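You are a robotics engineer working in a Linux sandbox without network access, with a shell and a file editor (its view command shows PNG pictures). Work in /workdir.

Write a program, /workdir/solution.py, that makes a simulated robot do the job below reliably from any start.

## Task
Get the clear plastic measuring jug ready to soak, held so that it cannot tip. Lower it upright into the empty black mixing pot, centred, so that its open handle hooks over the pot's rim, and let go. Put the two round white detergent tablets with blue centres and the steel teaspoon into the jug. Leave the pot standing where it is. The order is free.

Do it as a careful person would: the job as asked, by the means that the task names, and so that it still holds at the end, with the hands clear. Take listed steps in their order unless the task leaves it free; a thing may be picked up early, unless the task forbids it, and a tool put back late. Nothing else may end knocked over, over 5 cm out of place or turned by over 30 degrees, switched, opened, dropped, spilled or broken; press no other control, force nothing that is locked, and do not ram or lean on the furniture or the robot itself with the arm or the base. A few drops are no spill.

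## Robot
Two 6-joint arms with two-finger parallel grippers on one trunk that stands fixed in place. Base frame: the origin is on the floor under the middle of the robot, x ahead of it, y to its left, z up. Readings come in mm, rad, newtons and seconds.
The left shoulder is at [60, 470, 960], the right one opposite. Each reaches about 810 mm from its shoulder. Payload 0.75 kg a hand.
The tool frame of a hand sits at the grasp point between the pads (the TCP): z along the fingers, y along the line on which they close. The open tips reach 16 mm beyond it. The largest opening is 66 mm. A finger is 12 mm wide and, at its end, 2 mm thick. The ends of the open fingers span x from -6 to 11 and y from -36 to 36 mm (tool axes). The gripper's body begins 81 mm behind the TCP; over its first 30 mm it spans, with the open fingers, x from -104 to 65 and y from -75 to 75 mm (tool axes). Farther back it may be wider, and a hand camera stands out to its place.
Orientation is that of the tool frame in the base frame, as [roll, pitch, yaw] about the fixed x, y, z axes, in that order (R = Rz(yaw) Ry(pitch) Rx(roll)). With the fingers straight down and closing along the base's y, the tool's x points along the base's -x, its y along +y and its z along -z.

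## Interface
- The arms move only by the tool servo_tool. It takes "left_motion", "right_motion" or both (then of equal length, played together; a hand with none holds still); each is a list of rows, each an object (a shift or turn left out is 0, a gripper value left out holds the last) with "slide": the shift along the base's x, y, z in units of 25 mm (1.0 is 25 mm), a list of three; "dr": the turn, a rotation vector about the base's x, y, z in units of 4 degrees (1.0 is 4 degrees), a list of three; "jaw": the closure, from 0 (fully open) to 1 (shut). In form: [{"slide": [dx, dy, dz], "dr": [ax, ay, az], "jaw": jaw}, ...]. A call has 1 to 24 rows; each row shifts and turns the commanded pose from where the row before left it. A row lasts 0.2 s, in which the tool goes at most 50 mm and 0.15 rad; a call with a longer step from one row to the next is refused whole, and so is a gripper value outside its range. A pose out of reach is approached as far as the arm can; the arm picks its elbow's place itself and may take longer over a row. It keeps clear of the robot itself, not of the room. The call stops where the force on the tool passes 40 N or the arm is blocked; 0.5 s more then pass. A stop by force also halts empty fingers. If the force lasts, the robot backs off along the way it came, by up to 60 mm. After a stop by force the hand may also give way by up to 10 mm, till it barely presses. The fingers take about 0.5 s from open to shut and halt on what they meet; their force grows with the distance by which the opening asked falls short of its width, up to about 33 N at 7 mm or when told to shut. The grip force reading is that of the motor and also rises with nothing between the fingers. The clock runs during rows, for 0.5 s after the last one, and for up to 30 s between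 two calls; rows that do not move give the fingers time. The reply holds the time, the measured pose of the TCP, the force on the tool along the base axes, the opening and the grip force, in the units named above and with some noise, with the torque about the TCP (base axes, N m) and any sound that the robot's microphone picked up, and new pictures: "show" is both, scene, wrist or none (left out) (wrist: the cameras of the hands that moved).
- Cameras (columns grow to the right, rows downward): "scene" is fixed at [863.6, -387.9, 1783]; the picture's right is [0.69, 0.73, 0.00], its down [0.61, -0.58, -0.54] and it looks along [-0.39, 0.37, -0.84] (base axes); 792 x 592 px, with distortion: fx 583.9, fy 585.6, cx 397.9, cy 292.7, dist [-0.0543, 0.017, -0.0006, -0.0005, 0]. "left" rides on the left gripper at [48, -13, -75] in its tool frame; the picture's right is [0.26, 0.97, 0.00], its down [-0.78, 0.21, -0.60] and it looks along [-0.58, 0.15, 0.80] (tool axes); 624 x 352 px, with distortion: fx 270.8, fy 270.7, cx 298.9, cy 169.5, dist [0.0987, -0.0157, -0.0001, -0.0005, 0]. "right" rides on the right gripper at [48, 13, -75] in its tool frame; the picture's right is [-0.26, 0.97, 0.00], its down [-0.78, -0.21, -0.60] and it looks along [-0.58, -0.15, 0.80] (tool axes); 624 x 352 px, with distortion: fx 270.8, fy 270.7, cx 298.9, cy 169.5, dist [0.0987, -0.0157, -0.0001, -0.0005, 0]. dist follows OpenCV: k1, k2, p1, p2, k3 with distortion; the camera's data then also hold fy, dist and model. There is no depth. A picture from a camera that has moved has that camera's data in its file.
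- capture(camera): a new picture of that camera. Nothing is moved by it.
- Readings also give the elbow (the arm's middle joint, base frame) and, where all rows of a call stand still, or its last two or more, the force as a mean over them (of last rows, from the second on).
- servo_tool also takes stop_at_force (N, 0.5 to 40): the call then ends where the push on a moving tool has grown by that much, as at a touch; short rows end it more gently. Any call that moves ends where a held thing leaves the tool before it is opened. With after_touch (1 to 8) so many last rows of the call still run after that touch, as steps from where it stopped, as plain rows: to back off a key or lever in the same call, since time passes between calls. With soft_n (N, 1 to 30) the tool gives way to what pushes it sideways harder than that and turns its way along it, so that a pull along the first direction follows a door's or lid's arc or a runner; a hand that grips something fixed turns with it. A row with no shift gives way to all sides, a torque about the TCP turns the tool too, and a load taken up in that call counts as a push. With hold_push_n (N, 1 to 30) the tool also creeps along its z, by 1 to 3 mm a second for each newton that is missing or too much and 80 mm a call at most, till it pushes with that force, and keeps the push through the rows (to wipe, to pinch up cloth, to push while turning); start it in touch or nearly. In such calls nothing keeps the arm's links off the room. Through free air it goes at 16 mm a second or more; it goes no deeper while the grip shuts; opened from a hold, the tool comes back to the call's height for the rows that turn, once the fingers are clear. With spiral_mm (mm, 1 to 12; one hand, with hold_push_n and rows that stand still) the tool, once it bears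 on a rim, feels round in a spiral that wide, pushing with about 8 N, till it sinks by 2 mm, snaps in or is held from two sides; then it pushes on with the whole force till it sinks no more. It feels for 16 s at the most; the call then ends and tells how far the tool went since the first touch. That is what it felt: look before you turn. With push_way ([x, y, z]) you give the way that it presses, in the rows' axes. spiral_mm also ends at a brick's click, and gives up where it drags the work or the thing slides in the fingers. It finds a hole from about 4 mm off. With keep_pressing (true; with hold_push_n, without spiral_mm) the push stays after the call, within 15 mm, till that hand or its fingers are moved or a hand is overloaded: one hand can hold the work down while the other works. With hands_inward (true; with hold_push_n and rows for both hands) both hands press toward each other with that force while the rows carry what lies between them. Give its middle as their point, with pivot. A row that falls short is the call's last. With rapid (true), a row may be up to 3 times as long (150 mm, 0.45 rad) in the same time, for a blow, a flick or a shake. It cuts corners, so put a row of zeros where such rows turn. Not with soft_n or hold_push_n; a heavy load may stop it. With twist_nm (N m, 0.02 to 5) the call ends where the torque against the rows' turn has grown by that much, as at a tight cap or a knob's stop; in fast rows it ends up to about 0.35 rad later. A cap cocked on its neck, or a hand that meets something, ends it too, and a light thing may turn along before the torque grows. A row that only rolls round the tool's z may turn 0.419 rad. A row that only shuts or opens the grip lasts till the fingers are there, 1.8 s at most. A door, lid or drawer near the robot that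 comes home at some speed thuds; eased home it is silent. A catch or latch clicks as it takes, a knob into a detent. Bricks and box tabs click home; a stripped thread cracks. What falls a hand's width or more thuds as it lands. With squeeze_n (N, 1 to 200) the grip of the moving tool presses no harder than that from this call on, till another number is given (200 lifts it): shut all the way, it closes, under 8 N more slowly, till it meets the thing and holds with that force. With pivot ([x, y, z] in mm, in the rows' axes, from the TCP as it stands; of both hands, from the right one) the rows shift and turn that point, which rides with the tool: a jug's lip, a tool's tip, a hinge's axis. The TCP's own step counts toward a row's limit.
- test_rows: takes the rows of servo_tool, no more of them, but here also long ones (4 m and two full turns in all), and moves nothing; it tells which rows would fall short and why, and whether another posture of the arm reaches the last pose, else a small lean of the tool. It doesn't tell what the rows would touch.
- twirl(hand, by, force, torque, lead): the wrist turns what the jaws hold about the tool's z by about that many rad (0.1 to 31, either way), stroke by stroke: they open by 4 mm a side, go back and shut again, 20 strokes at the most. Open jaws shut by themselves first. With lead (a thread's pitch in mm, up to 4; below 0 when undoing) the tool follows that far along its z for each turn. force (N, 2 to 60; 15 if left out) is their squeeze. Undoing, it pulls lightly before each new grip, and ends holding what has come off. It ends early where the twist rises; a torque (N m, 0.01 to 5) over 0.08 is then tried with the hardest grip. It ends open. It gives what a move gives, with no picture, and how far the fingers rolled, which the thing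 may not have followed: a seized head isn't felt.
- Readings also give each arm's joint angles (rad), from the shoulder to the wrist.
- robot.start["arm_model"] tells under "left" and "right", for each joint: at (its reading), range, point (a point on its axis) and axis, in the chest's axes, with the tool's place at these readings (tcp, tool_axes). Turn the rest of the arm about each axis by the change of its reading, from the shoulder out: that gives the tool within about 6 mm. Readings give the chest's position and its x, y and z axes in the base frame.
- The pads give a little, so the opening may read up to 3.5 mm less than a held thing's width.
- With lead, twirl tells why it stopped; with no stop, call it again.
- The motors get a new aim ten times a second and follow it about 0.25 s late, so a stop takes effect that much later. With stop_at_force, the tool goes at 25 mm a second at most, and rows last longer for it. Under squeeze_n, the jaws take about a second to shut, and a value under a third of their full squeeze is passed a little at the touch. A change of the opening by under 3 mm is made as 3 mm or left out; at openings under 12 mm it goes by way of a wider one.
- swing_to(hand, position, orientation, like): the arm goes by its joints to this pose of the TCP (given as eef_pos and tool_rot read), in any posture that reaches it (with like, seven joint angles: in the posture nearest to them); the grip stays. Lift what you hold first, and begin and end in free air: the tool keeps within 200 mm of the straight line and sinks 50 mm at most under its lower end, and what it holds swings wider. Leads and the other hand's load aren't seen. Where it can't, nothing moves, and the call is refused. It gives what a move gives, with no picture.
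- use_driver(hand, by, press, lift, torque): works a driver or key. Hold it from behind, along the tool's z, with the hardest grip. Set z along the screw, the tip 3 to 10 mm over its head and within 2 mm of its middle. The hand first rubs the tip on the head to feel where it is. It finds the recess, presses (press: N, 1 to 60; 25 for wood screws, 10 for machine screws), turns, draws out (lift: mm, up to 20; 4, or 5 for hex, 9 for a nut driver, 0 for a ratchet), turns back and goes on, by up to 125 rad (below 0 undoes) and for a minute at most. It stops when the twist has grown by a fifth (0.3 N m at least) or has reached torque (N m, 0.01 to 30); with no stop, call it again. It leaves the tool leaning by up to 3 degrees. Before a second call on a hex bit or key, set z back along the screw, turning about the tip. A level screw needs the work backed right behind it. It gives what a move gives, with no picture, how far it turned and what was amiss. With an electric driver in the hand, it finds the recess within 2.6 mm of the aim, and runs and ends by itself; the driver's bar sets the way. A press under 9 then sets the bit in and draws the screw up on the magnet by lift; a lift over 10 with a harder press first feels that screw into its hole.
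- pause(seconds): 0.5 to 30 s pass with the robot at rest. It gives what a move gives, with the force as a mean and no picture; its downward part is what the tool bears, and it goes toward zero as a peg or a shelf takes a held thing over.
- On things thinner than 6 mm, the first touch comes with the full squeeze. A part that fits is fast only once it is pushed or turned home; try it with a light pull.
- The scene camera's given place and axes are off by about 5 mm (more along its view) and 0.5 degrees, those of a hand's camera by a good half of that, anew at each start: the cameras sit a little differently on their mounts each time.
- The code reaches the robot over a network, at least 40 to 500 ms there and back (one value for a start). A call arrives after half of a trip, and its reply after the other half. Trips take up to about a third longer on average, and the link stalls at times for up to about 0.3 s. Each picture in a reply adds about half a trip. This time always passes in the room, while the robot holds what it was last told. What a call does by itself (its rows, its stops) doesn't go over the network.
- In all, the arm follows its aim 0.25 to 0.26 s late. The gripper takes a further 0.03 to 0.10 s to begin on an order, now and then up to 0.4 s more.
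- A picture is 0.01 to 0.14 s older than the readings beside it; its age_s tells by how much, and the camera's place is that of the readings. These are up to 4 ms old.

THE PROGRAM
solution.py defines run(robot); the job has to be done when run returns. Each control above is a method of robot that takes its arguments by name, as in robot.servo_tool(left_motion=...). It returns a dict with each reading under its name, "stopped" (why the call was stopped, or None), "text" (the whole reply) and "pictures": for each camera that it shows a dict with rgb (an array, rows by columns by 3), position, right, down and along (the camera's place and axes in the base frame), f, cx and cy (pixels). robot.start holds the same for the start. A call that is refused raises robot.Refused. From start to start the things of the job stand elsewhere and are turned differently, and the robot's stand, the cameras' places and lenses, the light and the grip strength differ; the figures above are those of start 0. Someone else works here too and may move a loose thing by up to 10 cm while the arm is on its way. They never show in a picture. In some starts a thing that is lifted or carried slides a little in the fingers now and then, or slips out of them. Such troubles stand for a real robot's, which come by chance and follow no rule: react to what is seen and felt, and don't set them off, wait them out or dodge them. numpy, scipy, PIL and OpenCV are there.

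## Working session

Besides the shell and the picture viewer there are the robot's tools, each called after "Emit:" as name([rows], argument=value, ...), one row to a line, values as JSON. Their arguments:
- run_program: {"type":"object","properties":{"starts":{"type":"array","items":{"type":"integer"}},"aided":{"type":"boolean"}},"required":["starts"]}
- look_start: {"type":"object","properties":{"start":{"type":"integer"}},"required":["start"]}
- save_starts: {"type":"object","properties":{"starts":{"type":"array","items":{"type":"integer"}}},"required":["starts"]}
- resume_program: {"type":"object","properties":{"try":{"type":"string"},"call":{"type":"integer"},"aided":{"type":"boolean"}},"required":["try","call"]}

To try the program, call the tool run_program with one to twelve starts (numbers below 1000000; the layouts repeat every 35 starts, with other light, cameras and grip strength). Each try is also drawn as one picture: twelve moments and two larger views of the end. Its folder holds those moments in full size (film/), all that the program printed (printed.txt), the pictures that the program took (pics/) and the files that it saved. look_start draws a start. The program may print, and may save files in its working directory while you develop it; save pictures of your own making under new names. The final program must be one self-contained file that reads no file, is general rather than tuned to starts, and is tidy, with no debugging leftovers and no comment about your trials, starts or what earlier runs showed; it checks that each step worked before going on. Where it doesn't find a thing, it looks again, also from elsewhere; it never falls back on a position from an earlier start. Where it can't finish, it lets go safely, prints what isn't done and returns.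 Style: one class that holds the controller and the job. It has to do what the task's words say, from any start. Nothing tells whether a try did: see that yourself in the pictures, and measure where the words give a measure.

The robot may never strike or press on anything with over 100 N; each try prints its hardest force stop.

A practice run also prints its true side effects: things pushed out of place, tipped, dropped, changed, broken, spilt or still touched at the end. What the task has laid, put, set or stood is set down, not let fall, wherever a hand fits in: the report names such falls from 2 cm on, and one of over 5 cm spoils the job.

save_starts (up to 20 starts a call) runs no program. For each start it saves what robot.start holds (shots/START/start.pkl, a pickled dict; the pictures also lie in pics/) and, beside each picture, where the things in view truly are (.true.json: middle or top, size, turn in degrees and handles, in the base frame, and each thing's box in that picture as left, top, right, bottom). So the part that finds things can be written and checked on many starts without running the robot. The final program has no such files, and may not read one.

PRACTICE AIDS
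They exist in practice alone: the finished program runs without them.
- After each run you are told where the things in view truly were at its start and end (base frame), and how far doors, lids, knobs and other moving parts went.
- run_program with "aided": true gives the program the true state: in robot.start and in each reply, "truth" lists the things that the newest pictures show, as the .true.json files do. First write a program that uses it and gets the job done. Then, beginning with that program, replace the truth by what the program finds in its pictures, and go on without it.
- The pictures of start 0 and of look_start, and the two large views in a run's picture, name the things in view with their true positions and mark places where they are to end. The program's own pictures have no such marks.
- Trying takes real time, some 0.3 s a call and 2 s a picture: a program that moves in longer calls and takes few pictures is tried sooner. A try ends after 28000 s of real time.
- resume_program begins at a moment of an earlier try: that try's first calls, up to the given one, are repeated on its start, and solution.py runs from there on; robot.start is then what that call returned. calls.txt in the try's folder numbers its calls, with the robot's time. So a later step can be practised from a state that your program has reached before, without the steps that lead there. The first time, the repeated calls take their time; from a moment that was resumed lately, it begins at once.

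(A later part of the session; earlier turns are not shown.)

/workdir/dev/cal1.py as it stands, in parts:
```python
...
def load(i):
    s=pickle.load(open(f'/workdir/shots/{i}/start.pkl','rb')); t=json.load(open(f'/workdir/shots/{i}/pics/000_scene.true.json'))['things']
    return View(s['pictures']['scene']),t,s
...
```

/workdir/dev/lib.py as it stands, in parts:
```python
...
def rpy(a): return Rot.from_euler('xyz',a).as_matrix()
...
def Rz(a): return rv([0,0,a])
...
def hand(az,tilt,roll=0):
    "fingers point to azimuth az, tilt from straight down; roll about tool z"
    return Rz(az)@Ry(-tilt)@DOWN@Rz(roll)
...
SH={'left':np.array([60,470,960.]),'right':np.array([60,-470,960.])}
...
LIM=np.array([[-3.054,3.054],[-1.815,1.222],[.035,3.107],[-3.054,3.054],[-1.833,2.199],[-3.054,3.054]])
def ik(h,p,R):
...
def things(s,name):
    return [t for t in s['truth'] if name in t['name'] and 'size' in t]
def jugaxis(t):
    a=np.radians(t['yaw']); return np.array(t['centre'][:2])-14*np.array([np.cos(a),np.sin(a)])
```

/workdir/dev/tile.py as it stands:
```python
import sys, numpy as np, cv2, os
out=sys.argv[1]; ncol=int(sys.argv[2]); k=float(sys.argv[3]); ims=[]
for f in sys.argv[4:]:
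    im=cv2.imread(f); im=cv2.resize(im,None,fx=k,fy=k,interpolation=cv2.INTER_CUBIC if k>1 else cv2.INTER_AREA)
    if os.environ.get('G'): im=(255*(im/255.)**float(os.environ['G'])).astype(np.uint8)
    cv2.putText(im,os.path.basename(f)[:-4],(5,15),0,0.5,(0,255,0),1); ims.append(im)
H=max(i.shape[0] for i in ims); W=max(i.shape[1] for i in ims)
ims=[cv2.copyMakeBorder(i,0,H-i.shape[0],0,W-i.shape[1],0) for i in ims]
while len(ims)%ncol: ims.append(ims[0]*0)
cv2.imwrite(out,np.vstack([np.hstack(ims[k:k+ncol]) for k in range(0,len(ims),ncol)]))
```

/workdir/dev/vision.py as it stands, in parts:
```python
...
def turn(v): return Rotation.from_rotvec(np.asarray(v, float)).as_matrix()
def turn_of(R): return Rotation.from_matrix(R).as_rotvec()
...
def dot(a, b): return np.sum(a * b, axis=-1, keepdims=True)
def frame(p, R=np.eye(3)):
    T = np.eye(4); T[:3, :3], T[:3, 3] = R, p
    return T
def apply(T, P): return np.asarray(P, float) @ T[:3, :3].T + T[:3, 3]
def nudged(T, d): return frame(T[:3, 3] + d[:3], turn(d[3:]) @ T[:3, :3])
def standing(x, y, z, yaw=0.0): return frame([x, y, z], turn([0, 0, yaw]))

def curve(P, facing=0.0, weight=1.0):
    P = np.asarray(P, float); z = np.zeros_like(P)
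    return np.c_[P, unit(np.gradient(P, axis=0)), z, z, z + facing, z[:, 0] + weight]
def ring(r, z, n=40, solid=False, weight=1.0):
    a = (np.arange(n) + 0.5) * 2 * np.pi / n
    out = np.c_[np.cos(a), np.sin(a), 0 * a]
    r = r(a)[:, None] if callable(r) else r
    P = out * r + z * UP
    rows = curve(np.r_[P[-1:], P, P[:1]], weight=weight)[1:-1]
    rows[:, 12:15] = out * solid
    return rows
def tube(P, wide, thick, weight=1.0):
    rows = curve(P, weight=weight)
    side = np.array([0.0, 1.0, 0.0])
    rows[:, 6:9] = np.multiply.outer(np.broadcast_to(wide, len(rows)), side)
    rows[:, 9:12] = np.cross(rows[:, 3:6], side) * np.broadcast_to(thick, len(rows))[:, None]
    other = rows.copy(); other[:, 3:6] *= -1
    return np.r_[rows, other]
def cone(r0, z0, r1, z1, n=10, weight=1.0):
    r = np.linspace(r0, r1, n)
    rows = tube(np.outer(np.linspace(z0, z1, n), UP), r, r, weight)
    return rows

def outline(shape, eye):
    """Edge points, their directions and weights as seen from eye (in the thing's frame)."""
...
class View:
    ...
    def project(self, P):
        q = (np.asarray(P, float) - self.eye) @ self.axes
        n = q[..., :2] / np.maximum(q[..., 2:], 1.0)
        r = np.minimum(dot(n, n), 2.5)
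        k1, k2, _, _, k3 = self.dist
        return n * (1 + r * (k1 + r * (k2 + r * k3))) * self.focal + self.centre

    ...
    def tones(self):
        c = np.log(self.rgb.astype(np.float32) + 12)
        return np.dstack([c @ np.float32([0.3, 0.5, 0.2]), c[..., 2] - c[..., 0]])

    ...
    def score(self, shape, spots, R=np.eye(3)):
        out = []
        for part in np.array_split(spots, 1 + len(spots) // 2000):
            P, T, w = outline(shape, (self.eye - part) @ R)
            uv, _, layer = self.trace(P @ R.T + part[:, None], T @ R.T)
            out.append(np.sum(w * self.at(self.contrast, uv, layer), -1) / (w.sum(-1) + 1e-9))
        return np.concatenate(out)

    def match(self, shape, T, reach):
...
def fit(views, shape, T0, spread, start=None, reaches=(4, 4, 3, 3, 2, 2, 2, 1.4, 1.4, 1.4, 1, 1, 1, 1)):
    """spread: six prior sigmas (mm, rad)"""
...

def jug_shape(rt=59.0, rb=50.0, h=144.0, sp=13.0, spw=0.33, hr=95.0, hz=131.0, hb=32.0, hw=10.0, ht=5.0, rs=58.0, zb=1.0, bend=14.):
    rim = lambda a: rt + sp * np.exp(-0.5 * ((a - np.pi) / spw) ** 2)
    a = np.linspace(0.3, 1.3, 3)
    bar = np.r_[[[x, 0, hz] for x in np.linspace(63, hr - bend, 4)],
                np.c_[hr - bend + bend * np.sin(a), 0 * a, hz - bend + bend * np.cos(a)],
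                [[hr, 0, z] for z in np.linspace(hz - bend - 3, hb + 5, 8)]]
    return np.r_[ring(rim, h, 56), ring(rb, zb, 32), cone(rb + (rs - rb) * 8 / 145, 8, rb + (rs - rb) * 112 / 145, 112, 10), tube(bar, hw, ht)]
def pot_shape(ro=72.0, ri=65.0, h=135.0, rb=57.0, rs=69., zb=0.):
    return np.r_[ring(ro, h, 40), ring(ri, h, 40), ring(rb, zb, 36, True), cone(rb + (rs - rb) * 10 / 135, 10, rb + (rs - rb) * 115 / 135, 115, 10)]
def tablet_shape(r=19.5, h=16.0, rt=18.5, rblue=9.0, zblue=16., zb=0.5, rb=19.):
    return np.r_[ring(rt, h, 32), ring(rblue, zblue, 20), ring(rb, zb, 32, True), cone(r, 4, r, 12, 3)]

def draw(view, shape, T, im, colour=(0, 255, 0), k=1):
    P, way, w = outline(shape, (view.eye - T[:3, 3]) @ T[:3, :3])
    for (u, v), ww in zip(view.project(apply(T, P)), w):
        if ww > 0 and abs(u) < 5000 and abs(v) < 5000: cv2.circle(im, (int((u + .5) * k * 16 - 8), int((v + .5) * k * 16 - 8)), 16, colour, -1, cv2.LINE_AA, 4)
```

View /workdir/dev/m1.png

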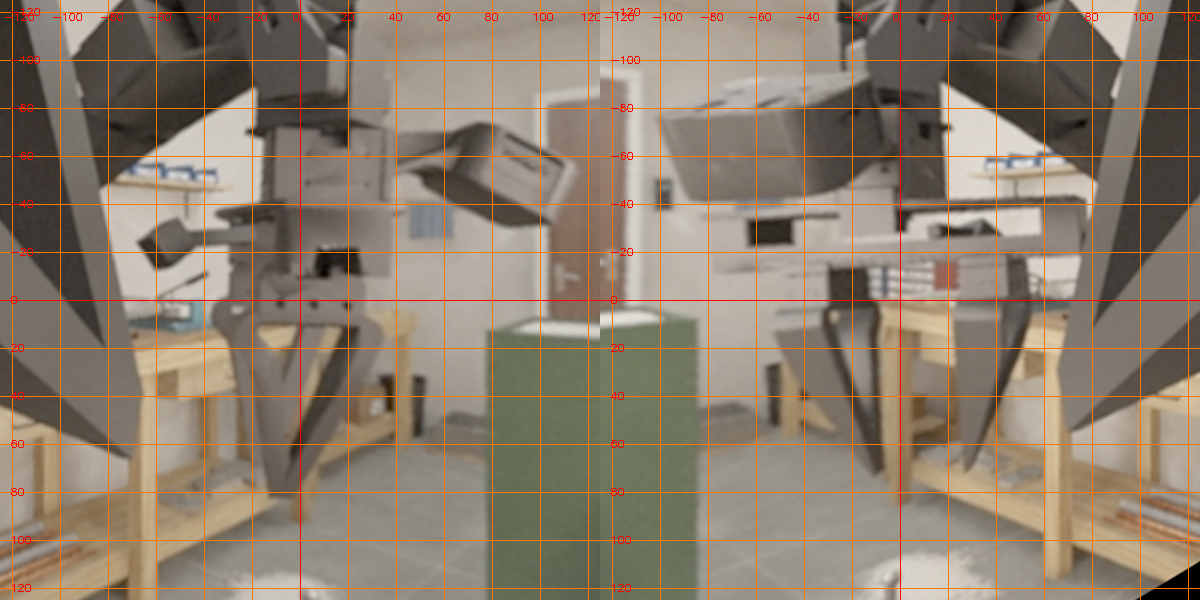

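```bash
cd /workdir; python3 - <<'E'
import re
s=open('dev/vision.py').read()
s=s.replace("np.log(self.rgb.astype(np.float32) + 12)","np.log(self.rgb.astype(np.float32) + 40)")
s+='''
def finger_shape(w=66.0, xa=5.0, xb=-5.0, zt=16.0, y0=0.0, x1=-27.0, x2=27.0, t2=16.0, t0=2.0, x3=27.):
    rows = []
    s = np.linspace(0.06, 0.7, 10)[:, None]
    for side in (-1, 1):
        y = w / 2 + y0
        line = lambda a, b, s: curve((np.array(a) * (1 - s) + np.array(b) * s) * [1, side, 1])
        rows += [line([xa, y + t0, zt], [x2, y + t2, -40], s), line([xb, y, zt], [x1, y, -40], s),
                 line([xa, y, zt], [xb, y, zt], np.linspace(0.2, 0.8, 6)[:, None])]
    return np.concatenate(rows)
'''
open('dev/vision.py','w').write(s)
E
cat > dev/calib.py <<'E'
import sys; sys.path.insert(0,'/workdir/dev')
import pickle, json, time, inspect
from vision import *
from lib import jugaxis, rpy
np.set_printoptions(precision=2,suppress=True,linewidth=200)
def calibrate(make,par,items,iters=8,reaches=(3,2,2,1.4,1.4,1,1,1),sig=5.):
    """items: dict(view,T0,spread,T,kw)"""
    par=dict(par); names=list(par); p0=dict(par)
    for reach in reaches:
        sg=np.array([sig if abs(p0[n])>1 or p0[n]==0 else .1 for n in names])
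        Hs=np.diag(sg**-2.); gs=-Hs@np.array([par[n]-p0[n] for n in names]); back=[]
        for it in items:
            v=it['view']; kw=it.get('kw',{}); sh=make(**par,**kw)
            T,q,n=fit([v],sh,it['T0'],it['spread'],start=it['T'],reaches=(reach,reach,reach)); it['T']=T; it['q']=q
            P,ac,gap,w,_=v.match(sh,T,reach); uv=v.project(P)
            slope=np.stack([dot(v.project(P+.1*e)-uv,ac)[:,0]/.1 for e in np.eye(3)],1)
            J=np.c_[slope,np.cross(P-T[:3,3],slope)]; S=[]
            for nme in names:
                d=dict(par); d[nme]+=.01
                P2=apply(T,outline(make(**d,**kw),(v.eye-T[:3,3])@T[:3,:3])[0]); S.append(dot(v.project(P2)-uv,ac)[:,0]/.01)
            S=np.array(S).T; k=w/(2*reach)**2; sp=np.asarray(it['spread'],float)+1e-9
            H0=np.diag(sp**-2); g=-H0@np.r_[T[:3,3]-it['T0'][:3,3],turn_of(T[:3,:3]@it['T0'][:3,:3].T)]+J.T@(k*gap)*1.5
            H=H0+J.T@(J*k[:,None]); B=J.T@(S*k[:,None]); Hi=np.linalg.inv(H)
            Hs+=S.T@(S*k[:,None])-B.T@Hi@B; gs+=S.T@(k*gap)*1.5-B.T@Hi@g; back.append((Hi,B,g))
        d=np.linalg.solve(Hs,gs)
        for n_,x in zip(names,d): par[n_]+=x
        for it,(Hi,B,g) in zip(items,back): it['T']=nudged(it['T'],Hi@(g-B@d))
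    print({k:round(float(v),2) for k,v in par.items()},'q',np.mean([it['q'] for it in items]).round(3))
    return par
def toolview(p,s,h):
    T=frame(s[h+'_eef_pos'],rpy(s[h+'_tool_rot'])); v=View(p); v.eye=(v.eye-T[:3,3])@T[:3,:3]; v.axes=T[:3,:3].T@v.axes; return v
def small(v):
    v.edges; v.__dict__.pop('tones',None); return v
E
cat > dev/cal2.py <<'E'
from calib import *
items=[]
for i in range(0,40):
    s=pickle.load(open(f'/workdir/shots/{i}/start.pkl','rb'))
    for h in('left','right'):
        v=small(toolview(s['pictures'][h],s,h))
        if i<2: print(h,v.eye,v.axes.T.round(4).tolist(),v.focal,v.centre,v.dist)
        it=dict(view=v,T0=np.eye(4),spread=[2.5,2.5,2.5,.004,.004,.004],kw={'w':s[h+'_width']})
        g=np.arange(-6,6.1,1.); G=np.array([[x,y,z] for x in g for y in g for z in g]); v.contrast
        it['T']=frame(G[v.score(finger_shape(),G).argmax()]); v.__dict__.pop('contrast')
        items.append(it)
par=calibrate(finger_shape,dict(xa=5.,xb=-5.,zt=16.,y0=0.,x1=-27.,x2=27.,t2=16.),items,reaches=(8,8,6,6,4,4,3,3,2,2,1.4,1.4,1,1))
A=np.array([np.r_[it['T'][:3,3],it['q']] for it in items]); print(A[0::2].mean(0),A[0::2].std(0),A[1::2].mean(0),A[1::2].std(0),np.sort(A[:,3])[:8],A[:2])
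ims=[]
for it in items[:4]:
    im=it['view'].rgb[:,:,::-1].copy(); draw(it['view'],finger_shape(**par),it['T'],im); ims.append(im)
cv2.imwrite('/workdir/dev/m1.png',np.vstack([np.hstack(ims[:2]),np.hstack(ims[2:])]))
E
cd dev; time python3 cal2.py
```

```text
left [ 47.87 -12.33 -74.7 ] [[0.2569, 0.9664, 0.0016], [-0.7758, 0.2072, -0.596], [-0.5763, 0.1519, 0.803]] [270.8 270.7] [298.9 169.5] [ 0.1  -0.02 -0.   -0.    0.  ]
right [ 48.7   13.16 -74.38] [[-0.2554, 0.9668, 0.0027], [-0.7763, -0.2034, -0.5966], [-0.5763, -0.1544, 0.8025]] [270.8 270.7] [298.9 169.5] [ 0.1  -0.02 -0.   -0.    0.  ]
left [ 48.45 -13.38 -74.67] [[0.2544, 0.9671, 0.0006], [-0.7753, 0.2043, -0.5977], [-0.5781, 0.1516, 0.8017]] [270.8 270.7] [298.9 169.5] [ 0.1  -0.02 -0.   -0.    0.  ]
right [ 47.76  12.34 -74.  ] [[-0.2583, 0.9661, 0.0], [-0.7746, -0.207, -0.5976], [-0.5773, -0.1544, 0.8018]] [270.8 270.7] [298.9 169.5] [ 0.1  -0.02 -0.   -0.    0.  ]
{'xa': 9.12, 'xb': -0.33, 'zt': 14.12, 'y0': -0.7, 'x1': -10.32, 'x2': 21.87, 't2': 19.21} q 0.769
[ 0.11 -0.59 -0.08  0.78] [2.06 1.99 2.59 0.03] [0.02 0.82 0.05 0.75] [1.95 1.81 2.44 0.03] [0.67 0.68 0.7  0.7  0.71 0.71 0.72 0.72] [[ 0.29  0.25  2.04  0.78]
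 [ 1.29  2.8  -3.83  0.79]]
real	0m46.373s
user	0m45.403s
sys	0m0.891s
```

View /workdir/dev/m1.png

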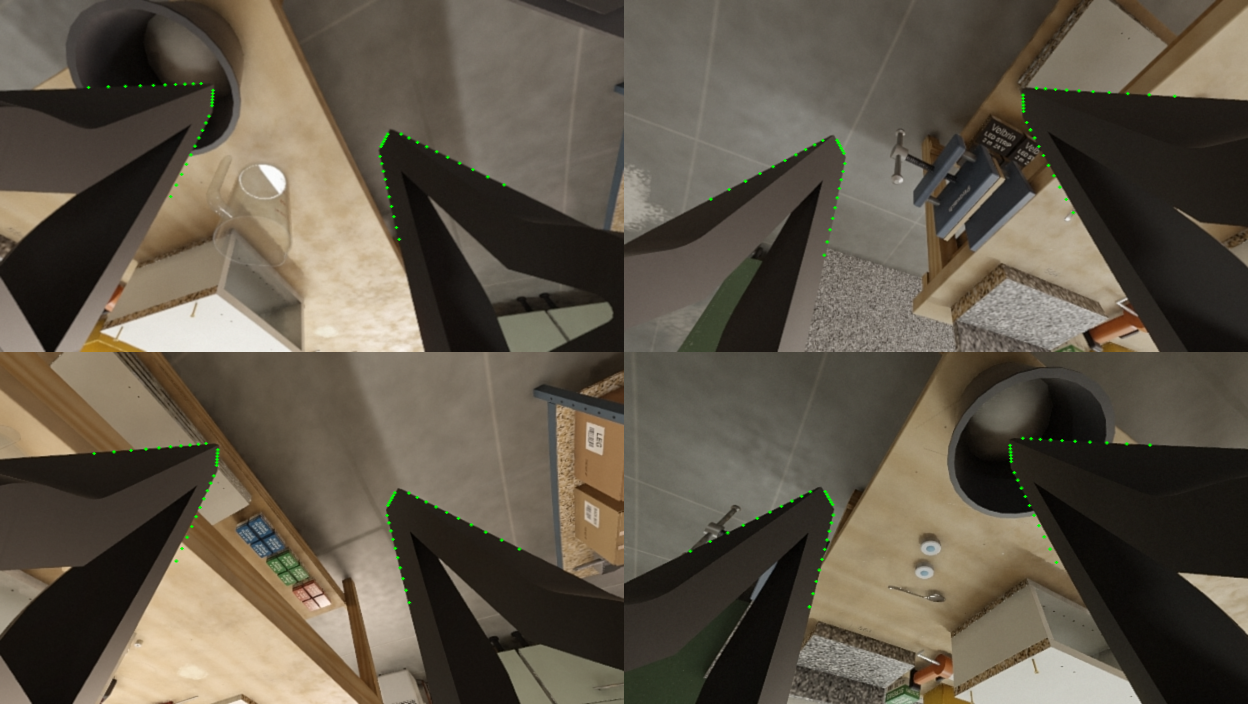

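```bash
cd /workdir/dev; sed -i 's/t0=2.0, x3=27.)/t0=2.0, y1=0.)/; s/\[x1, y, -40\]/[x1, y + y1, -40]/' vision.py
python3 - <<'E'
s=open('cal2.py').read()
s=s.replace("G[v.score(finger_shape(),G)","G[v.score(finger_shape(xa=9,xb=-.3,zt=14,x1=-16,x2=22,t2=19,y1=3),G)").replace("xa=5.,xb=-5.,zt=16.,y0=0.,x1=-27.,x2=27.,t2=16.","xa=9.,xb=-.3,zt=14.,y0=0.,x1=-16.,x2=22.,t2=19.,y1=3.,t0=2.").replace("(8,8,6,6,4,4,3,3,2,2,1.4,1.4,1,1)","(6,6,4,4,3,3,2,2,2,1.4,1.4,1.4,1,1,1,1)")
s=s[:s.index('ims=[]')]+'''
log=pickle.load(open('/workdir/runs/003_start0/log.pkl','rb')); L={(t,c):r['pictures'][c] for t,c,r in log}
ims=[]
for tag,w in (('a',65.9),('h',38.1),('g',0)):
    v=View(L[tag,'right']); v.eye,v.axes=items[1]['view'].eye,items[1]['view'].axes
    im=v.rgb[:,:,::-1].copy(); draw(v,finger_shape(w=w,**par),items[1]['T'],im); ims.append(im)
im=items[0]['view'].rgb[:,:,::-1].copy(); draw(items[0]['view'],finger_shape(**par),items[0]['T'],im); ims.append(im)
cv2.imwrite('/workdir/dev/m1.png',np.vstack([np.hstack(ims[:2]),np.hstack(ims[2:])]))
'''
s=s.replace("        if i<2: print(h,v.eye,v.axes.T.round(4).tolist(),v.focal,v.centre,v.dist)\n","")
open('cal2.py','w').write(s)
E
python3 cal2.py
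```

```text
{'xa': 9.01, 'xb': -0.27, 'zt': 13.42, 'y0': -1.03, 'x1': -19.51, 'x2': 20.12, 't2': 24.91, 'y1': 5.43, 't0': 3.06} q 0.816
[ 0.26 -0.32 -0.09  0.83] [2.12 2.01 2.65 0.03] [0.14 0.56 0.1  0.8 ] [2.05 1.82 2.53 0.02] [0.75 0.75 0.75 0.76 0.76 0.77 0.77 0.77] [[ 0.49  0.49  1.99  0.84]
 [ 1.42  2.59 -3.87  0.83]]
```

View /workdir/dev/m1.png

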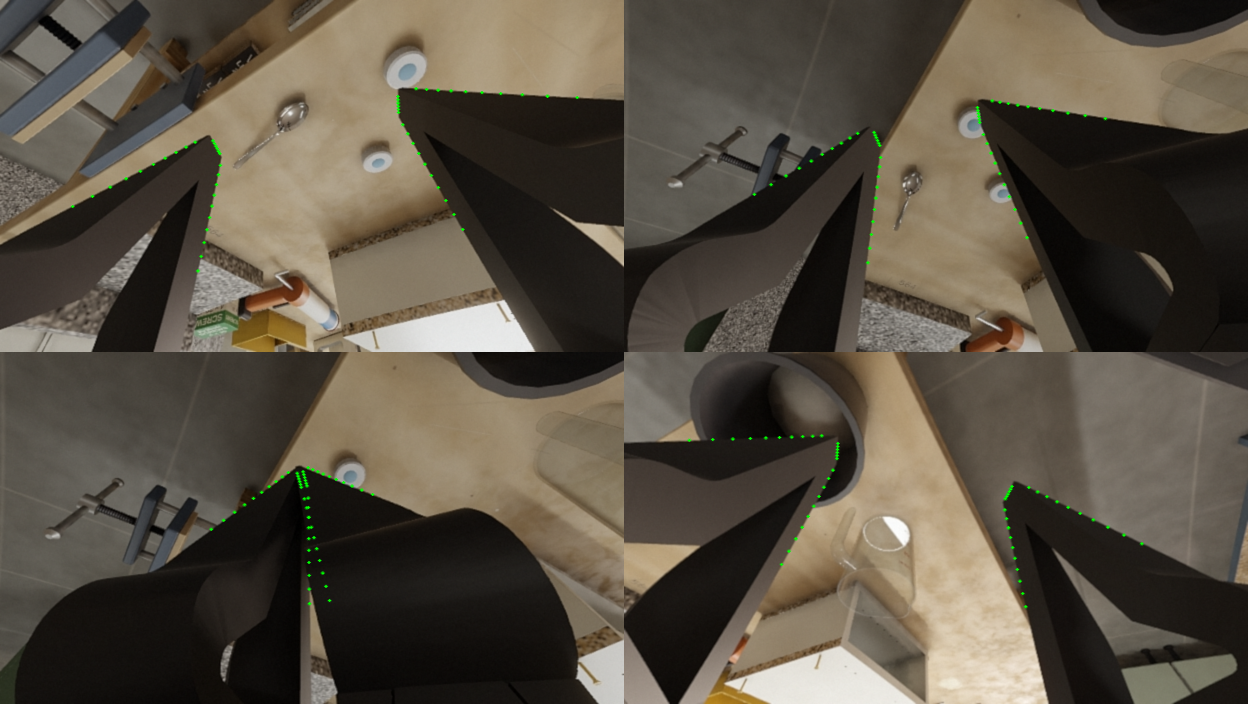

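```bash
cd /workdir/dev; sed -i "s/zt=14.,y0=0.,x1/zt=16.,x1/; s/range(0,40)/range(0,40)/" cal2.py; python3 cal2.py | head -2
cat >> vision.py <<'E'

def mask_fingers(view, tool, width):
    tip = [[8, 0, 16], [-2, 0, 16], [8, 3, 16], [20, 26, -40], [-21, 5, -40], [-21, 26, -40], [-27, 6, -58], [22, 32, -56]]
    root = [[31, 4, -48], [27, 27, -50], [33, 4, -62], [28, 30, -62], [0, 6, -62], [0, 6, -48]]
    for side in (-1, 1):
        for part in (tip, root):
            P = (np.array(part, float) + [0, width / 2, 0]) * [1, side, 1]
            s = np.linspace(0, 1, 12)[:, None, None, None]
            P = apply(tool, (P[:, None] * s + P[None] * (1 - s)).reshape(-1, 3))
            hull = cv2.convexHull(np.int32(view.project(P[(P - view.eye) @ view.axes[:, 2] > 8])))
            cv2.fillConvexPoly(view.free, hull, 0)
            cv2.polylines(view.free, [hull], True, 0, 11)
E
cat >> calib.py <<'E'
def handview(pic,s,h,shift):
    v=View(pic); T=frame(s[h+'_eef_pos'],rpy(s[h+'_tool_rot']))
    v.eye=v.eye-T[:3,:3]@shift; mask_fingers(v,T,s[h+'_width']); return v,T
def search(v,shape,c,R,r=24,rz=12,step=2.):
    g=np.arange(-r,r+.1,step); G=np.array([[x,y,z] for x in g for y in g for z in np.arange(-rz,rz+.1,4.)])+c
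    sc=v.score(shape,G,R); return frame(G[sc.argmax()],R)
def sceneview(i):
    s=pickle.load(open(f'/workdir/shots/{i}/start.pkl','rb')); t=json.load(open(f'/workdir/shots/{i}/pics/000_scene.true.json'))['things']
    return View(s['pictures']['scene']),t,s
E
cat > cal3.py <<'E'
from calib import *
log=pickle.load(open('/workdir/runs/004_start0/log.pkl','rb'))
S={t:r for t,c,r in log if c=='read'}; P={t:r['pictures'][c] for t,c,r in log if c=='left'}
sh=np.array([.5,.5,2.])
J=[];K=[]
pot0=dict(ro=77.,ri=70.,rb=61.,rs=74.,h=135.)
for tag in 'abcdefgijklm':
    v,T=handview(P[tag],S[tag],'left',sh)
    if tag in 'bcdeijk':
        R=turn([0,0,np.radians(-129)]); J.append(dict(view=v,T0=frame([558,153,860],R),spread=[20,20,20,.06,.06,.1],T=search(v,jug_shape(),[558,153,860],R),tag=tag))
    if tag in 'afglm':
        K.append(dict(view=v,T0=frame([358,16,860]),spread=[20,20,20,.06,.06,1e-4],T=search(v,pot_shape(**pot0),[358,16,860],np.eye(3),30),tag=tag))
    v.__dict__.pop('contrast',None); small(v)
nj,nk=len(J),len(K)
for i in range(0,40,1):
    v,t,s=sceneview(i); R=turn([0,0,np.radians(t[0]['yaw'])]); c=np.r_[jugaxis(t[0]),860]
    J.append(dict(view=v,T0=frame(c,R),spread=[8,8,8,.008,.008,.03],T=search(v,jug_shape(),c,R,rz=0)))
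    c=np.r_[t[1]['centre'][:2],860]
    K.append(dict(view=v,T0=frame(c),spread=[8,8,8,.008,.008,1e-4],T=search(v,pot_shape(**pot0),c,np.eye(3),rz=0)))
    v.__dict__.pop('contrast',None); small(v)
r=(3,3,2,2,2,1.4,1.4,1.4,1,1,1,1)
pj=calibrate(jug_shape,dict(rt=59.0, rb=50.0, h=144.0, sp=13.0, spw=0.33, hr=95.0, hz=131.0, hw=10.0, ht=5.0, rs=58.0, bend=14.),J,reaches=r)
pp=calibrate(pot_shape,pot0,K,reaches=r)
for nm,L,n in(('jug',J,nj),('pot',K,nk)):
    for it in L[:n]: print(nm,it['tag'],it['T'][:3,3]-it['T0'][:3,3],np.degrees(turn_of(it['T'][:3,:3]@it['T0'][:3,:3].T)),round(it['q'],2))
    A=np.array([np.r_[it['T'][:3,3]-it['T0'][:3,3],it['q']] for it in L[n:]]); print(A.mean(0),A.std(0),A.min(0))
ims=[]
for it,s_ in [(J[1],jug_shape(**pj)),(J[5],jug_shape(**pj)),(K[0],pot_shape(**pp)),(K[1],pot_shape(**pp)),(K[3],pot_shape(**pp)),(K[4],pot_shape(**pp))]:
    im=it['view'].rgb[:,:,::-1].copy(); im[it['view'].free==0,2]+=40; draw(it['view'],s_,it['T'],im); ims.append(im)
cv2.imwrite('/workdir/dev/m1.png',np.vstack([np.hstack(ims[k:k+2]) for k in(0,2,4)]))
E
time python3 cal3.py
```

```text
{'xa': 9.02, 'xb': -0.43, 'zt': 16.24, 'x1': -20.87, 'x2': 20.73, 't2': 26.02, 'y1': 5.66, 't0': 3.07} q 0.816
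[-0.97  0.07 -0.07  0.83] [2.18 2.08 2.72 0.03] [-1.1   0.17  0.1   0.8 ] [2.11 1.88 2.6  0.02] [0.74 0.76 0.76 0.76 0.76 0.77 0.78 0.78] [[-0.73  0.9   2.07  0.84]
{'rt': 58.96, 'rb': 48.71, 'h': 144.74, 'sp': 11.16, 'spw': 0.22, 'hr': 94.91, 'hz': 132.18, 'hw': 10.45, 'ht': 4.8, 'rs': 60.47, 'bend': 15.78} q 0.703
{'ro': 74.52, 'ri': 74.51, 'rb': 61.03, 'rs': 75.21, 'h': 137.78} q 0.745
jug b [-13.05  -3.88  -1.79] [ 0.16  1.7  -0.68] 0.7
jug c [-9.82 -0.73 -1.37] [0.38 1.67 2.04] 0.7
jug d [-1.11 -4.02 -3.54] [ 0.64 -0.34 -3.56] 0.6
jug e [ 1.73 -7.98  0.45] [-0.4   0.23 -0.85] 0.55
jug i [-5.16 13.96 -4.06] [ 1.88  1.73 -1.12] 0.77
jug j [-1.5  13.09 -2.22] [ 1.16  1.52 -0.03] 0.81
jug k [-5.6  11.   -3.91] [ 1.77  2.05 -1.6 ] 0.78
[ 1.   -1.29 -0.55  0.7 ] [5.8  5.69 4.07 0.04] [-11.84 -11.63  -9.61   0.61]
pot a [-18.53   2.37   4.1 ] [-2.4   1.99 -0.  ] 0.83
pot f [  2.43  -9.65 -12.76] [1.92 1.59 0.  ] 0.75
pot g [-11.86   1.34  -5.55] [ 0.4  -1.15  0.  ] 0.74
pot l [-1.13 16.15  4.91] [ 1.31  1.25 -0.  ] 0.82
pot m [ 4.71 15.69 -4.09] [3.59 0.26 0.  ] 0.75
[ 0.96 -0.93 -0.81  0.74] [6.26 5.96 5.3  0.02] [-14.76 -13.99 -10.61   0.7 ]
real	0m58.644s
user	0m57.059s
sys	0m1.066s
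```

View /workdir/dev/m1.png

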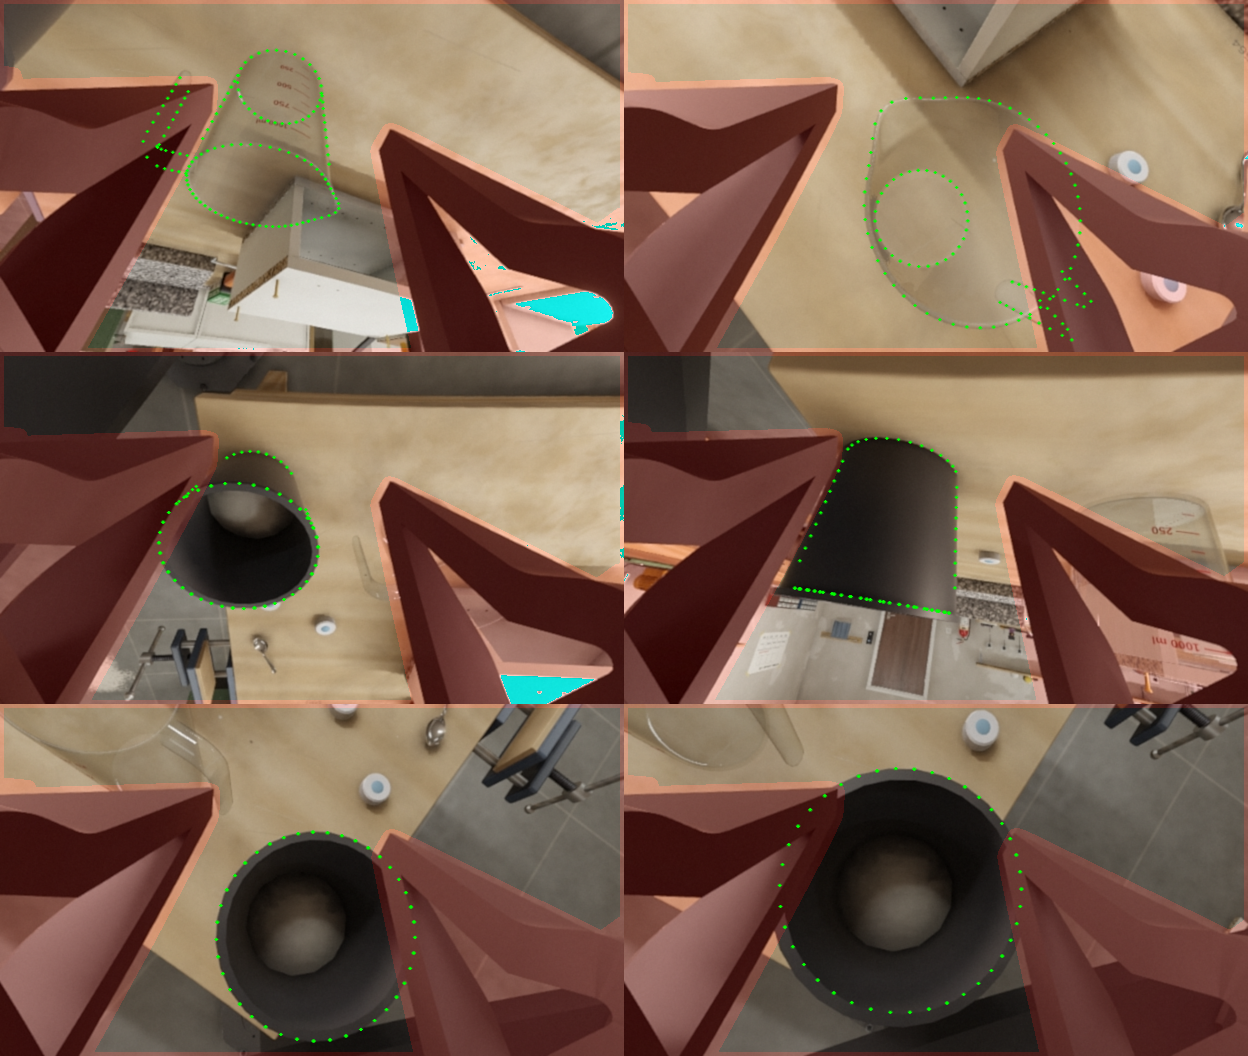

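```bash
cd /workdir/dev; python3 - <<'E'
s=open('vision.py').read()
i=s.index('def jug_shape'); j=s.index('def tablet_shape')
s=s[:i]+'''def jug_shape(rt=59.0, rb=48.7, h=144.7, sp=12.0, spw=0.7, spp=2.0, hr=95.0, hz=132.0, hb=32.0, hw=10.4, ht=4.8, rs=60.4, rs0=48.7, zb=1.0, bend=16.):
    rim = lambda a: rt + sp * np.clip(1 - (np.hypot(a - np.pi, 0.08) - 0.08) / spw, 0, 1) ** spp
    a = np.linspace(0.3, 1.3, 3)
    bar = np.r_[[[x, 0, hz] for x in np.linspace(63, hr - bend, 4)],
                np.c_[hr - bend + bend * np.sin(a), 0 * a, hz - bend + bend * np.cos(a)],
                [[hr, 0, z] for z in np.linspace(hz - bend - 3, hb + 5, 8)]]
    return np.r_[ring(rim, h, 56), ring(rb, zb, 32), cone(rs0 + (rs - rs0) * 8 / 145, 8, rs0 + (rs - rs0) * 112 / 145, 112, 10), tube(bar, hw, ht)]
def pot_shape(ro=77.0, ri=70.0, h=135.0, rb=61.0, rs=75., zb=0., rf=56., zf=5.):
    return np.r_[ring(ro, h, 40), ring(ri, h, 40), ring(rb, zb, 36, True), ring(rf, zf, 20, weight=0.5), cone(rb + (rs - rb) * 10 / 135, 10, rb + (rs - rb) * 115 / 135, 115, 10)]
'''+s[j:]
s=s.replace("def finger_shape(w=66.0, xa=5.0, xb=-5.0, zt=16.0, y0=0.0, x1=-27.0, x2=27.0, t2=16.0, t0=2.0, y1=0.)","def finger_shape(w=66.0, xa=8.0, xb=-1.4, zt=16.2, y0=0.0, x1=-21.9, x2=19.7, t2=26.0, t0=3.1, y1=5.7)")
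open('vision.py','w').write(s)
s=open('cal3.py').read()
s=s.replace("pot0=dict(ro=77.,ri=70.,rb=61.,rs=74.,h=135.)","pot0=dict(ro=77.,ri=70.,rb=61.,rs=74.,rf=56.,zf=5.)").replace("sh=np.array([.5,.5,2.])","sh=np.array([.3,.9,2.])")
s=s.replace("sp=13.0, spw=0.33,","sp=12.0, spw=0.7, spp=2.0, rs0=49.,").replace("pot0,K,reaches=r","pot0,K,reaches=(1.4,1.4,1,1,1,1,1,1,1,1)")
s=s[:s.index('ims=[]')]+'''
def rect(cam,o,u,w,n=460,k=2.4,m=None):
    g=(np.arange(n)-n/2)/k; g2=g if m is None else (np.arange(m)-m/2)/k
    P=np.array(o,float)+g[None,:,None]*np.array(u,float)+g2[:,None,None]*np.array(w,float)
    uv=cam.project(P).astype(np.float32)
    return cv2.remap(cam.rgb[:,:,::-1],uv[...,0],uv[...,1],cv2.INTER_CUBIC)
ims=[]
for it,s_ in [(J[5],jug_shape(**pj)),(K[0],pot_shape(**pp)),(K[3],pot_shape(**pp)),(K[4],pot_shape(**pp))]:
    im=it['view'].rgb[:,:,::-1].copy(); draw(it['view'],s_,it['T'],im); ims.append(im)
log=pickle.load(open('/workdir/runs/003_start0/log.pkl','rb')); L={(t,c):r['pictures'][c] for t,c,r in log}
a=cv2.resize(L['d','right']['rgb'][45:133,243:399,::-1],None,fx=4,fy=4,interpolation=cv2.INTER_CUBIC)
b=cv2.resize(L['a','right']['rgb'][85:173,200:356,::-1],None,fx=4,fy=4,interpolation=cv2.INTER_CUBIC)
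ims+=[a,b]
cv2.imwrite('/workdir/dev/m1.png',np.vstack([np.hstack(ims[k:k+2]) for k in(0,2,4)]))
'''
open('cal3.py','w').write(s)
E
time python3 cal3.py
```

```text
{'rt': 58.94, 'rb': 48.55, 'h': 144.77, 'sp': 11.8, 'spw': 0.66, 'spp': 2.28, 'rs0': 49.85, 'hr': 94.89, 'hz': 132.2, 'hw': 10.46, 'ht': 4.78, 'rs': 59.6, 'bend': 15.83} q 0.703
{'ro': 78.4, 'ri': 71.18, 'rb': 60.61, 'rs': 76.9, 'rf': 61.24, 'zf': 0.89} q 0.707
jug b [-13.42  -4.42  -1.86] [ 0.05  1.71 -0.68] 0.7
jug c [-10.42  -1.32  -1.46] [0.27 1.68 0.95] 0.71
jug d [-1.67 -4.53 -3.69] [ 0.52 -0.26 -4.01] 0.61
jug e [ 1.27 -8.44  0.28] [-0.4   0.21 -0.73] 0.55
jug i [-5.02 14.36 -3.66] [ 1.84  1.69 -1.02] 0.77
jug j [-1.32 13.56 -2.07] [ 1.18  1.52 -0.01] 0.81
jug k [-5.41 11.4  -3.63] [ 1.76  2.05 -1.61] 0.78
[ 1.01 -1.29 -0.54  0.7 ] [5.79 5.72 4.07 0.04] [-11.77 -11.61  -9.35   0.61]
pot a [-17.86   2.27   0.67] [-0.07  2.21  0.  ] 0.77
pot f [-1.58 -6.07 -9.85] [ 1.91  1.61 -0.  ] 0.77
pot g [-14.36   2.63  -1.73] [0.26 1.38 0.  ] 0.74
pot l [-4.53 13.82 -2.55] [ 1.02  2.43 -0.  ] 0.79
pot m [-2.93 11.12 -1.58] [0.3  2.55 0.  ] 0.79
[ 1.77 -0.83 -0.79  0.7 ] [6.   5.59 4.6  0.02] [-13.58 -12.82 -11.6    0.65]
real	1m0.823s
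user	0m58.906s
sys	0m1.227s
```

View /workdir/dev/m1.png

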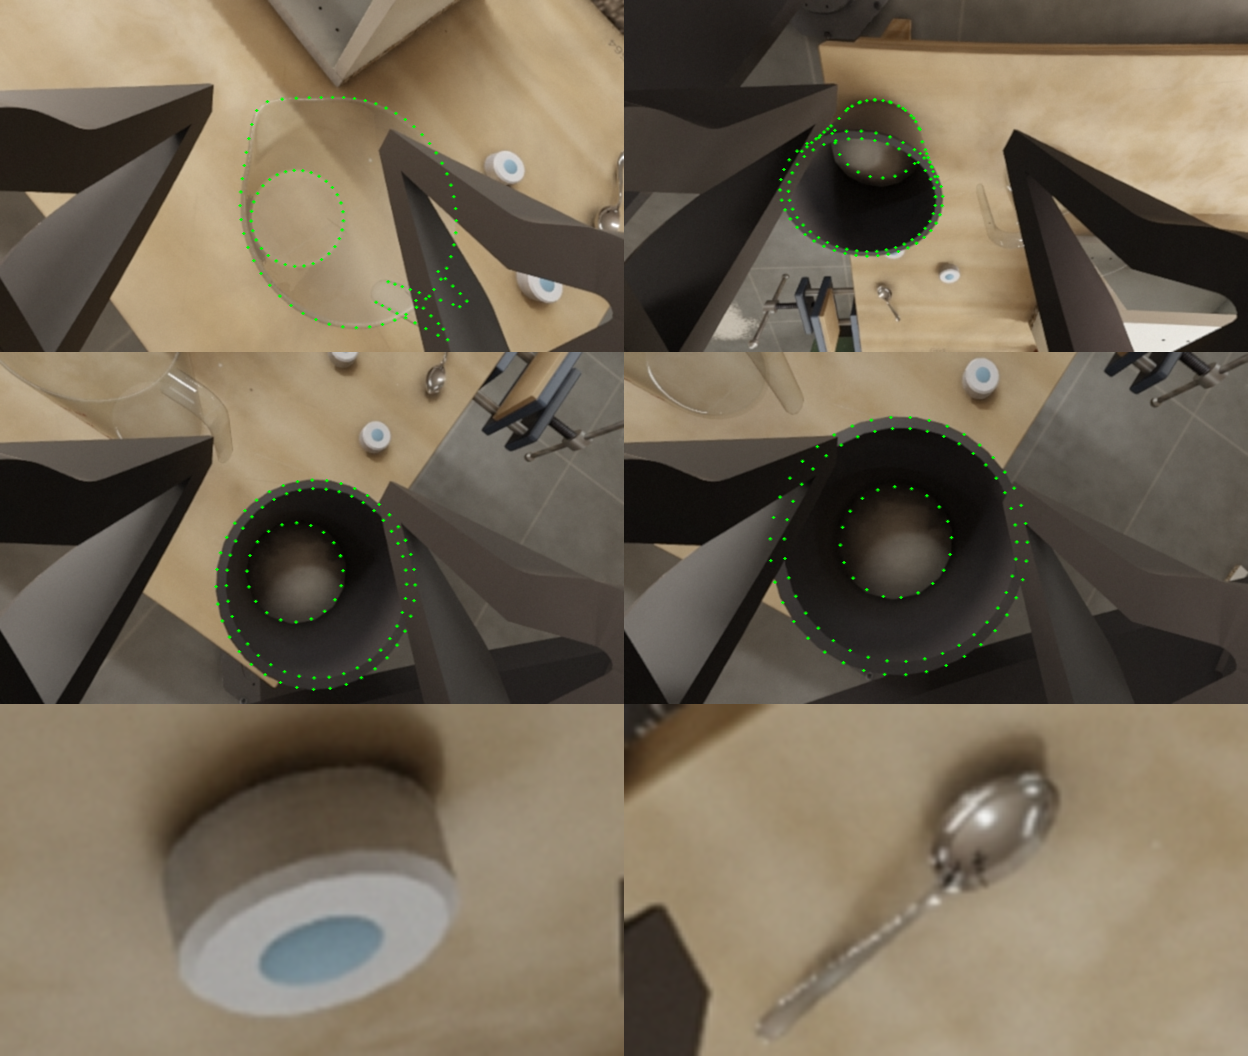

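```bash
cd /workdir; python3 - <<'E'
s=open('dev/vision.py').read()
s=s.replace("rt=59.0, rb=48.7, h=144.7, sp=12.0, spw=0.7, spp=2.0,","rt=58.9, rb=48.6, h=144.8, sp=11.8, spw=0.66, spp=2.3,").replace("rs=60.4, rs0=48.7","rs=59.6, rs0=49.9").replace("ro=77.0, ri=70.0, h=135.0, rb=61.0, rs=75., zb=0., rf=56., zf=5.","ro=78.4, ri=71.2, h=135.0, rb=60.6, rs=76.9, zb=0., rf=61.2, zf=1.")
s=s.replace("rt=18.5, rblue=9.0, zblue=16., zb=0.5, rb=19.","rt=17.5, rblue=9.0, zblue=16., zb=0.5, rb=19.")
open('dev/vision.py','w').write(s)
E
cat > dev/exp.py <<'E'
from vision import *
from lib import ik, LIM, SH, hand, things, jugaxis, rpy, Rz, Ry, Rx
import pickle
np.set_printoptions(precision=1,suppress=True,linewidth=200)
D=np.radians; inv=np.linalg.inv
TIP=np.array([3.3,0,16.])
def diff(A,B): return np.r_[A[:3,3]-B[:3,3],turn_of(A[:3,:3]@B[:3,:3].T)]
def show(d): return np.r_[d[:3],np.degrees(d[3:])]
class X:
    def __init__(s,robot,shift=None):
        s.r=robot; s.s=robot.start; s.log=[]
        s.cmd={h:s.pose(h) for h in('left','right')}; s.bias={h:np.zeros(6) for h in s.cmd}
        s.shift=shift or {}
        if not shift:
          for h in s.cmd:
            v=View(s.s['pictures'][h]); T=s.pose(h); sh=finger_shape(s.s[h+'_width'])
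            g=np.arange(-7,7.1,1.); G=apply(T,np.array([[x,y,z] for x in g for y in g for z in g]))
            F,q,_=fit([v],sh,T,[2.5]*3+[.004]*3,start=frame(G[v.score(sh,G,T[:3,:3]).argmax()],T[:3,:3]))
            s.shift[h]=(inv(T)@F)[:3,3]; print('mount',h,s.shift[h],q)
    def pose(s,h): return frame(s.s[h+'_eef_pos'],rpy(s.s[h+'_tool_rot']))
    def raw(s,h,T,step=30,rate=.12,rest=0,**kw):
        d=diff(T,s.cmd[h]); n=max(1,int(np.ceil(max(np.linalg.norm(d[:3])/step,np.linalg.norm(d[3:])/rate))))
        rows=[{'slide':list(d[:3]/n/25),'dr':list(np.degrees(d[3:])/n/4)}]*n+[{}]*rest
        for k in range(0,len(rows),24):
            s.s=s.r.servo_tool(**{h+'_motion':rows[k:k+24]},**kw)
            if s.s['stopped']: print('STOP',s.s['stopped']); s.cmd[h]=s.pose(h); return False
        s.cmd[h]=T; return True
    def go(s,h,T,tol=None,tries=6,vb=False,**kw):
        if tol is None: s.bias[h]*=0
        ok=s.raw(h,nudged(T,s.bias[h]),**kw); e=diff(s.pose(h),T); k=0
        while ok and tol and k<tries and (np.linalg.norm(e[:3])>tol or np.linalg.norm(e[3:])>D(tol/2)):
            if vb: print('    e',show(e),'bias',show(s.bias[h]))
            s.bias[h]-=e*.8; ok=s.raw(h,nudged(T,s.bias[h]),step=6); e=diff(s.pose(h),T); k+=1
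        print(f"t={s.s['t']:.0f} {h}",T[:3,3],'err',show(e),'bias',s.bias[h][:3],k,'w',s.s[h+'_width'],'F',s.s[h+'_force'])
        return ok
    def jaw(s,h,w,n=1,**kw):
        s.s=s.r.servo_tool(**{h+'_motion':[{'jaw':1-w/66}]*n},**kw); print('jaw',w,s.s[h+'_width'],s.s[h+'_grasp_force'],s.s['stopped'])
    def view(s,c,tag=''):
        r=s.r.capture(camera=c); s.truth=r; v=View(r['pictures'][c]); s.log.append((tag,c,r,s.s))
        if c!='scene':
            T=s.pose(c); v.eye=v.eye-T[:3,:3]@s.shift[c]; mask_fingers(v,T,s.s[c+'_width'])
        return v
    def find(s,v,shape,T0,r=24,rz=12,step=2.,spread=[15,15,15,.05,.05,.08]):
        g=np.arange(-r,r+.1,step); G=np.array([[x,y,z] for x in g for y in g for z in np.arange(-rz,rz+.1,2*step)])+T0[:3,3]
        T,q,n=fit([v],shape,T0,spread,start=frame(G[v.score(shape,G,T0[:3,:3]).argmax()],T0[:3,:3]),reaches=(3,3,2,2,2,1.4,1.4,1.4,1,1,1,1))
        print('  fit',show(diff(T,T0)),round(q,2),n); return T
    def true(s,name,k=0,cam='scene'):
        s.view(cam,'truth'); t=things(s.truth,name)[k]; print('  TRUE',name,t['centre'],t['yaw'],t['tilt'],t['foot_top_z'],jugaxis(t) if name=='jug' else ''); return t
    def save(s): pickle.dump(s.log,open('log.pkl','wb'))
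def rim_grasp(phi,side,tilt,depth=13.):
    """tool pose in the jug frame; camera on top"""
    lean=np.arctan2(9.7,145); n=np.array([np.cos(lean),0,-np.sin(lean)]); up=np.array([np.sin(lean),0,np.cos(lean)]); t=np.array([0,side,0.])
    z=t*np.sin(tilt)-up*np.cos(tilt); x=t*np.cos(tilt)+up*np.sin(tilt)
    half=0.5*(depth+4.7*np.sin(tilt))*np.tan(tilt+D(20))*.75
    p=np.array([58.5,0,145])-up*depth+t*half-n*half**2/116*.5
    R=np.c_[x,np.cross(z,x),z]
    return frame([0,0,0],Rz(phi))@frame(p-R@TIP,R)
E
cat > solution.py <<'E'
import sys
sys.path.insert(0,'/workdir/dev')
from exp import *
def run(robot):
    b=X(robot); h='left'
    t=things(b.s,'jug')[0]; J=standing(*jugaxis(t),860,D(t['yaw'])); P=standing(*things(b.s,'pot')[0]['centre'][:2],860)
    G=rim_grasp(D(-20+90+129-70),-1,D(45)) if 0 else rim_grasp(D(-100+129+90),-1,D(45))
    G=rim_grasp(D(-125+129+0)+D(115),-1,D(45))
    up=lambda T,z: nudged(T,np.array([0,0,z,0,0,0]))
    print(ik(h,(J@G)[:3,3],(J@G)[:3,:3]))
    b.go(h,frame([400,200,1180],hand(D(-60),D(20),D(-80))))
    b.go(h,up(J@G,70))
    J=b.find(b.view(h),jug_shape(),J)
    b.jaw(h,40)
    b.go(h,up(J@G,28),tol=1.5,vb=True)
    J=b.find(b.view(h),jug_shape(),J,r=6,rz=4,step=1)
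    b.go(h,up(J@G,0),tol=1.5,vb=True,step=8)
    J=b.find(b.view(h),jug_shape(),J,r=6,rz=4,step=1)
    print('in hand before',show(diff(b.pose(h),J@G)))
    b.jaw(h,0,squeeze_n=200); b.true('jug')
    J=b.find(b.view(h),jug_shape(),J,r=6,rz=4,step=1)
    G=inv(J)@b.pose(h)
    b.go(h,up(J@G,30),tol=3,step=10); b.true('jug')
    J2=b.find(b.view(h),jug_shape(),b.pose(h)@inv(G),r=6,rz=4,step=1)
    b.go(h,up(J@G,160),tol=3,step=20); b.true('jug')
    J2=b.find(b.view(h),jug_shape(),b.pose(h)@inv(G),r=6,rz=4,step=1)
    K=J.copy(); K[:2,3]=P[:2,3]; K[:3,:3]=Rz(D(-25))@K[:3,:3]
    b.go(h,up(K@G,160),tol=2,step=20); t=b.true('jug')
    b.view(h)
    for z in (150,100,50,25):
        K[:2,3]+=P[:2,3]-jugaxis(t)
        b.go(h,up(K@G,z),tol=1.5,step=12); t=b.true('jug')
    b.view(h)
    for z in (14,10,6,2,-2):
        b.raw(h,nudged(up(K@G,z),b.bias[h]),step=4); print(z,show(diff(b.pose(h),K@G)),b.s[h+'_force']); b.true('jug')
    b.jaw(h,14); b.true('jug'); b.view(h)
    b.go(h,up(K@G,60),tol=3,step=10); b.true('jug'); b.true('pot'); b.view(h)
    b.go(h,up(K@G,120)); b.go(h,frame([300,330,1180],hand(D(-30),D(20),D(-80))))
    b.save()
E
python3 - <<'E'
import sys; sys.path.insert(0,'/workdir/dev')
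from exp import *
J=standing(558,153,860,D(-129))
for rel in (50,70,90,119,140,-60,-90,-120,-140,200):
  for side in (1,-1):
    G=rim_grasp(D(rel),side,D(45)); T=J@G; q,d=ik('left',T[:3,3]+[0,0,160],T[:3,:3]); K=standing(358,16,1020,D(-154))@G; q2,d2=ik('left',K[:3,3],K[:3,:3])
    if d<620: print(rel,side,T[:3,3],np.degrees(np.arctan2(T[1,2],T[0,2])).round(),np.degrees(q),round(d),np.degrees(q2),round(d2))
E
```

```text
-60 1 [ 501.3  162.5 1001. ] -95.0 [ -20.1   31.4   35.6  -43.5   96.1 -111.1] 592 [ -42.9   17.8   57.8  -43.7   91.4 -103.7] 557
-120 -1 [ 536.9  206.5 1001. ] 17.0 [-41.8  22.8  50.   37.8  81.9 118.8] 572 [-66.9  11.   67.6  38.5  77.4 115.1] 534
-140 -1 [ 556.5  210.5 1001. ] -3.0 [-35.4  16.9  59.1  24.7  65.9 139.6] 554 [-59.7   6.3  74.1  25.2  61.7 138.3] 517
200 -1 [ 576.2  207.5 1001. ] -23.0 [-28.3  17.5  58.3   4.5  59.3 168.4] 556 [-51.7   7.   73.1   3.4  54.9 169.9] 520
```

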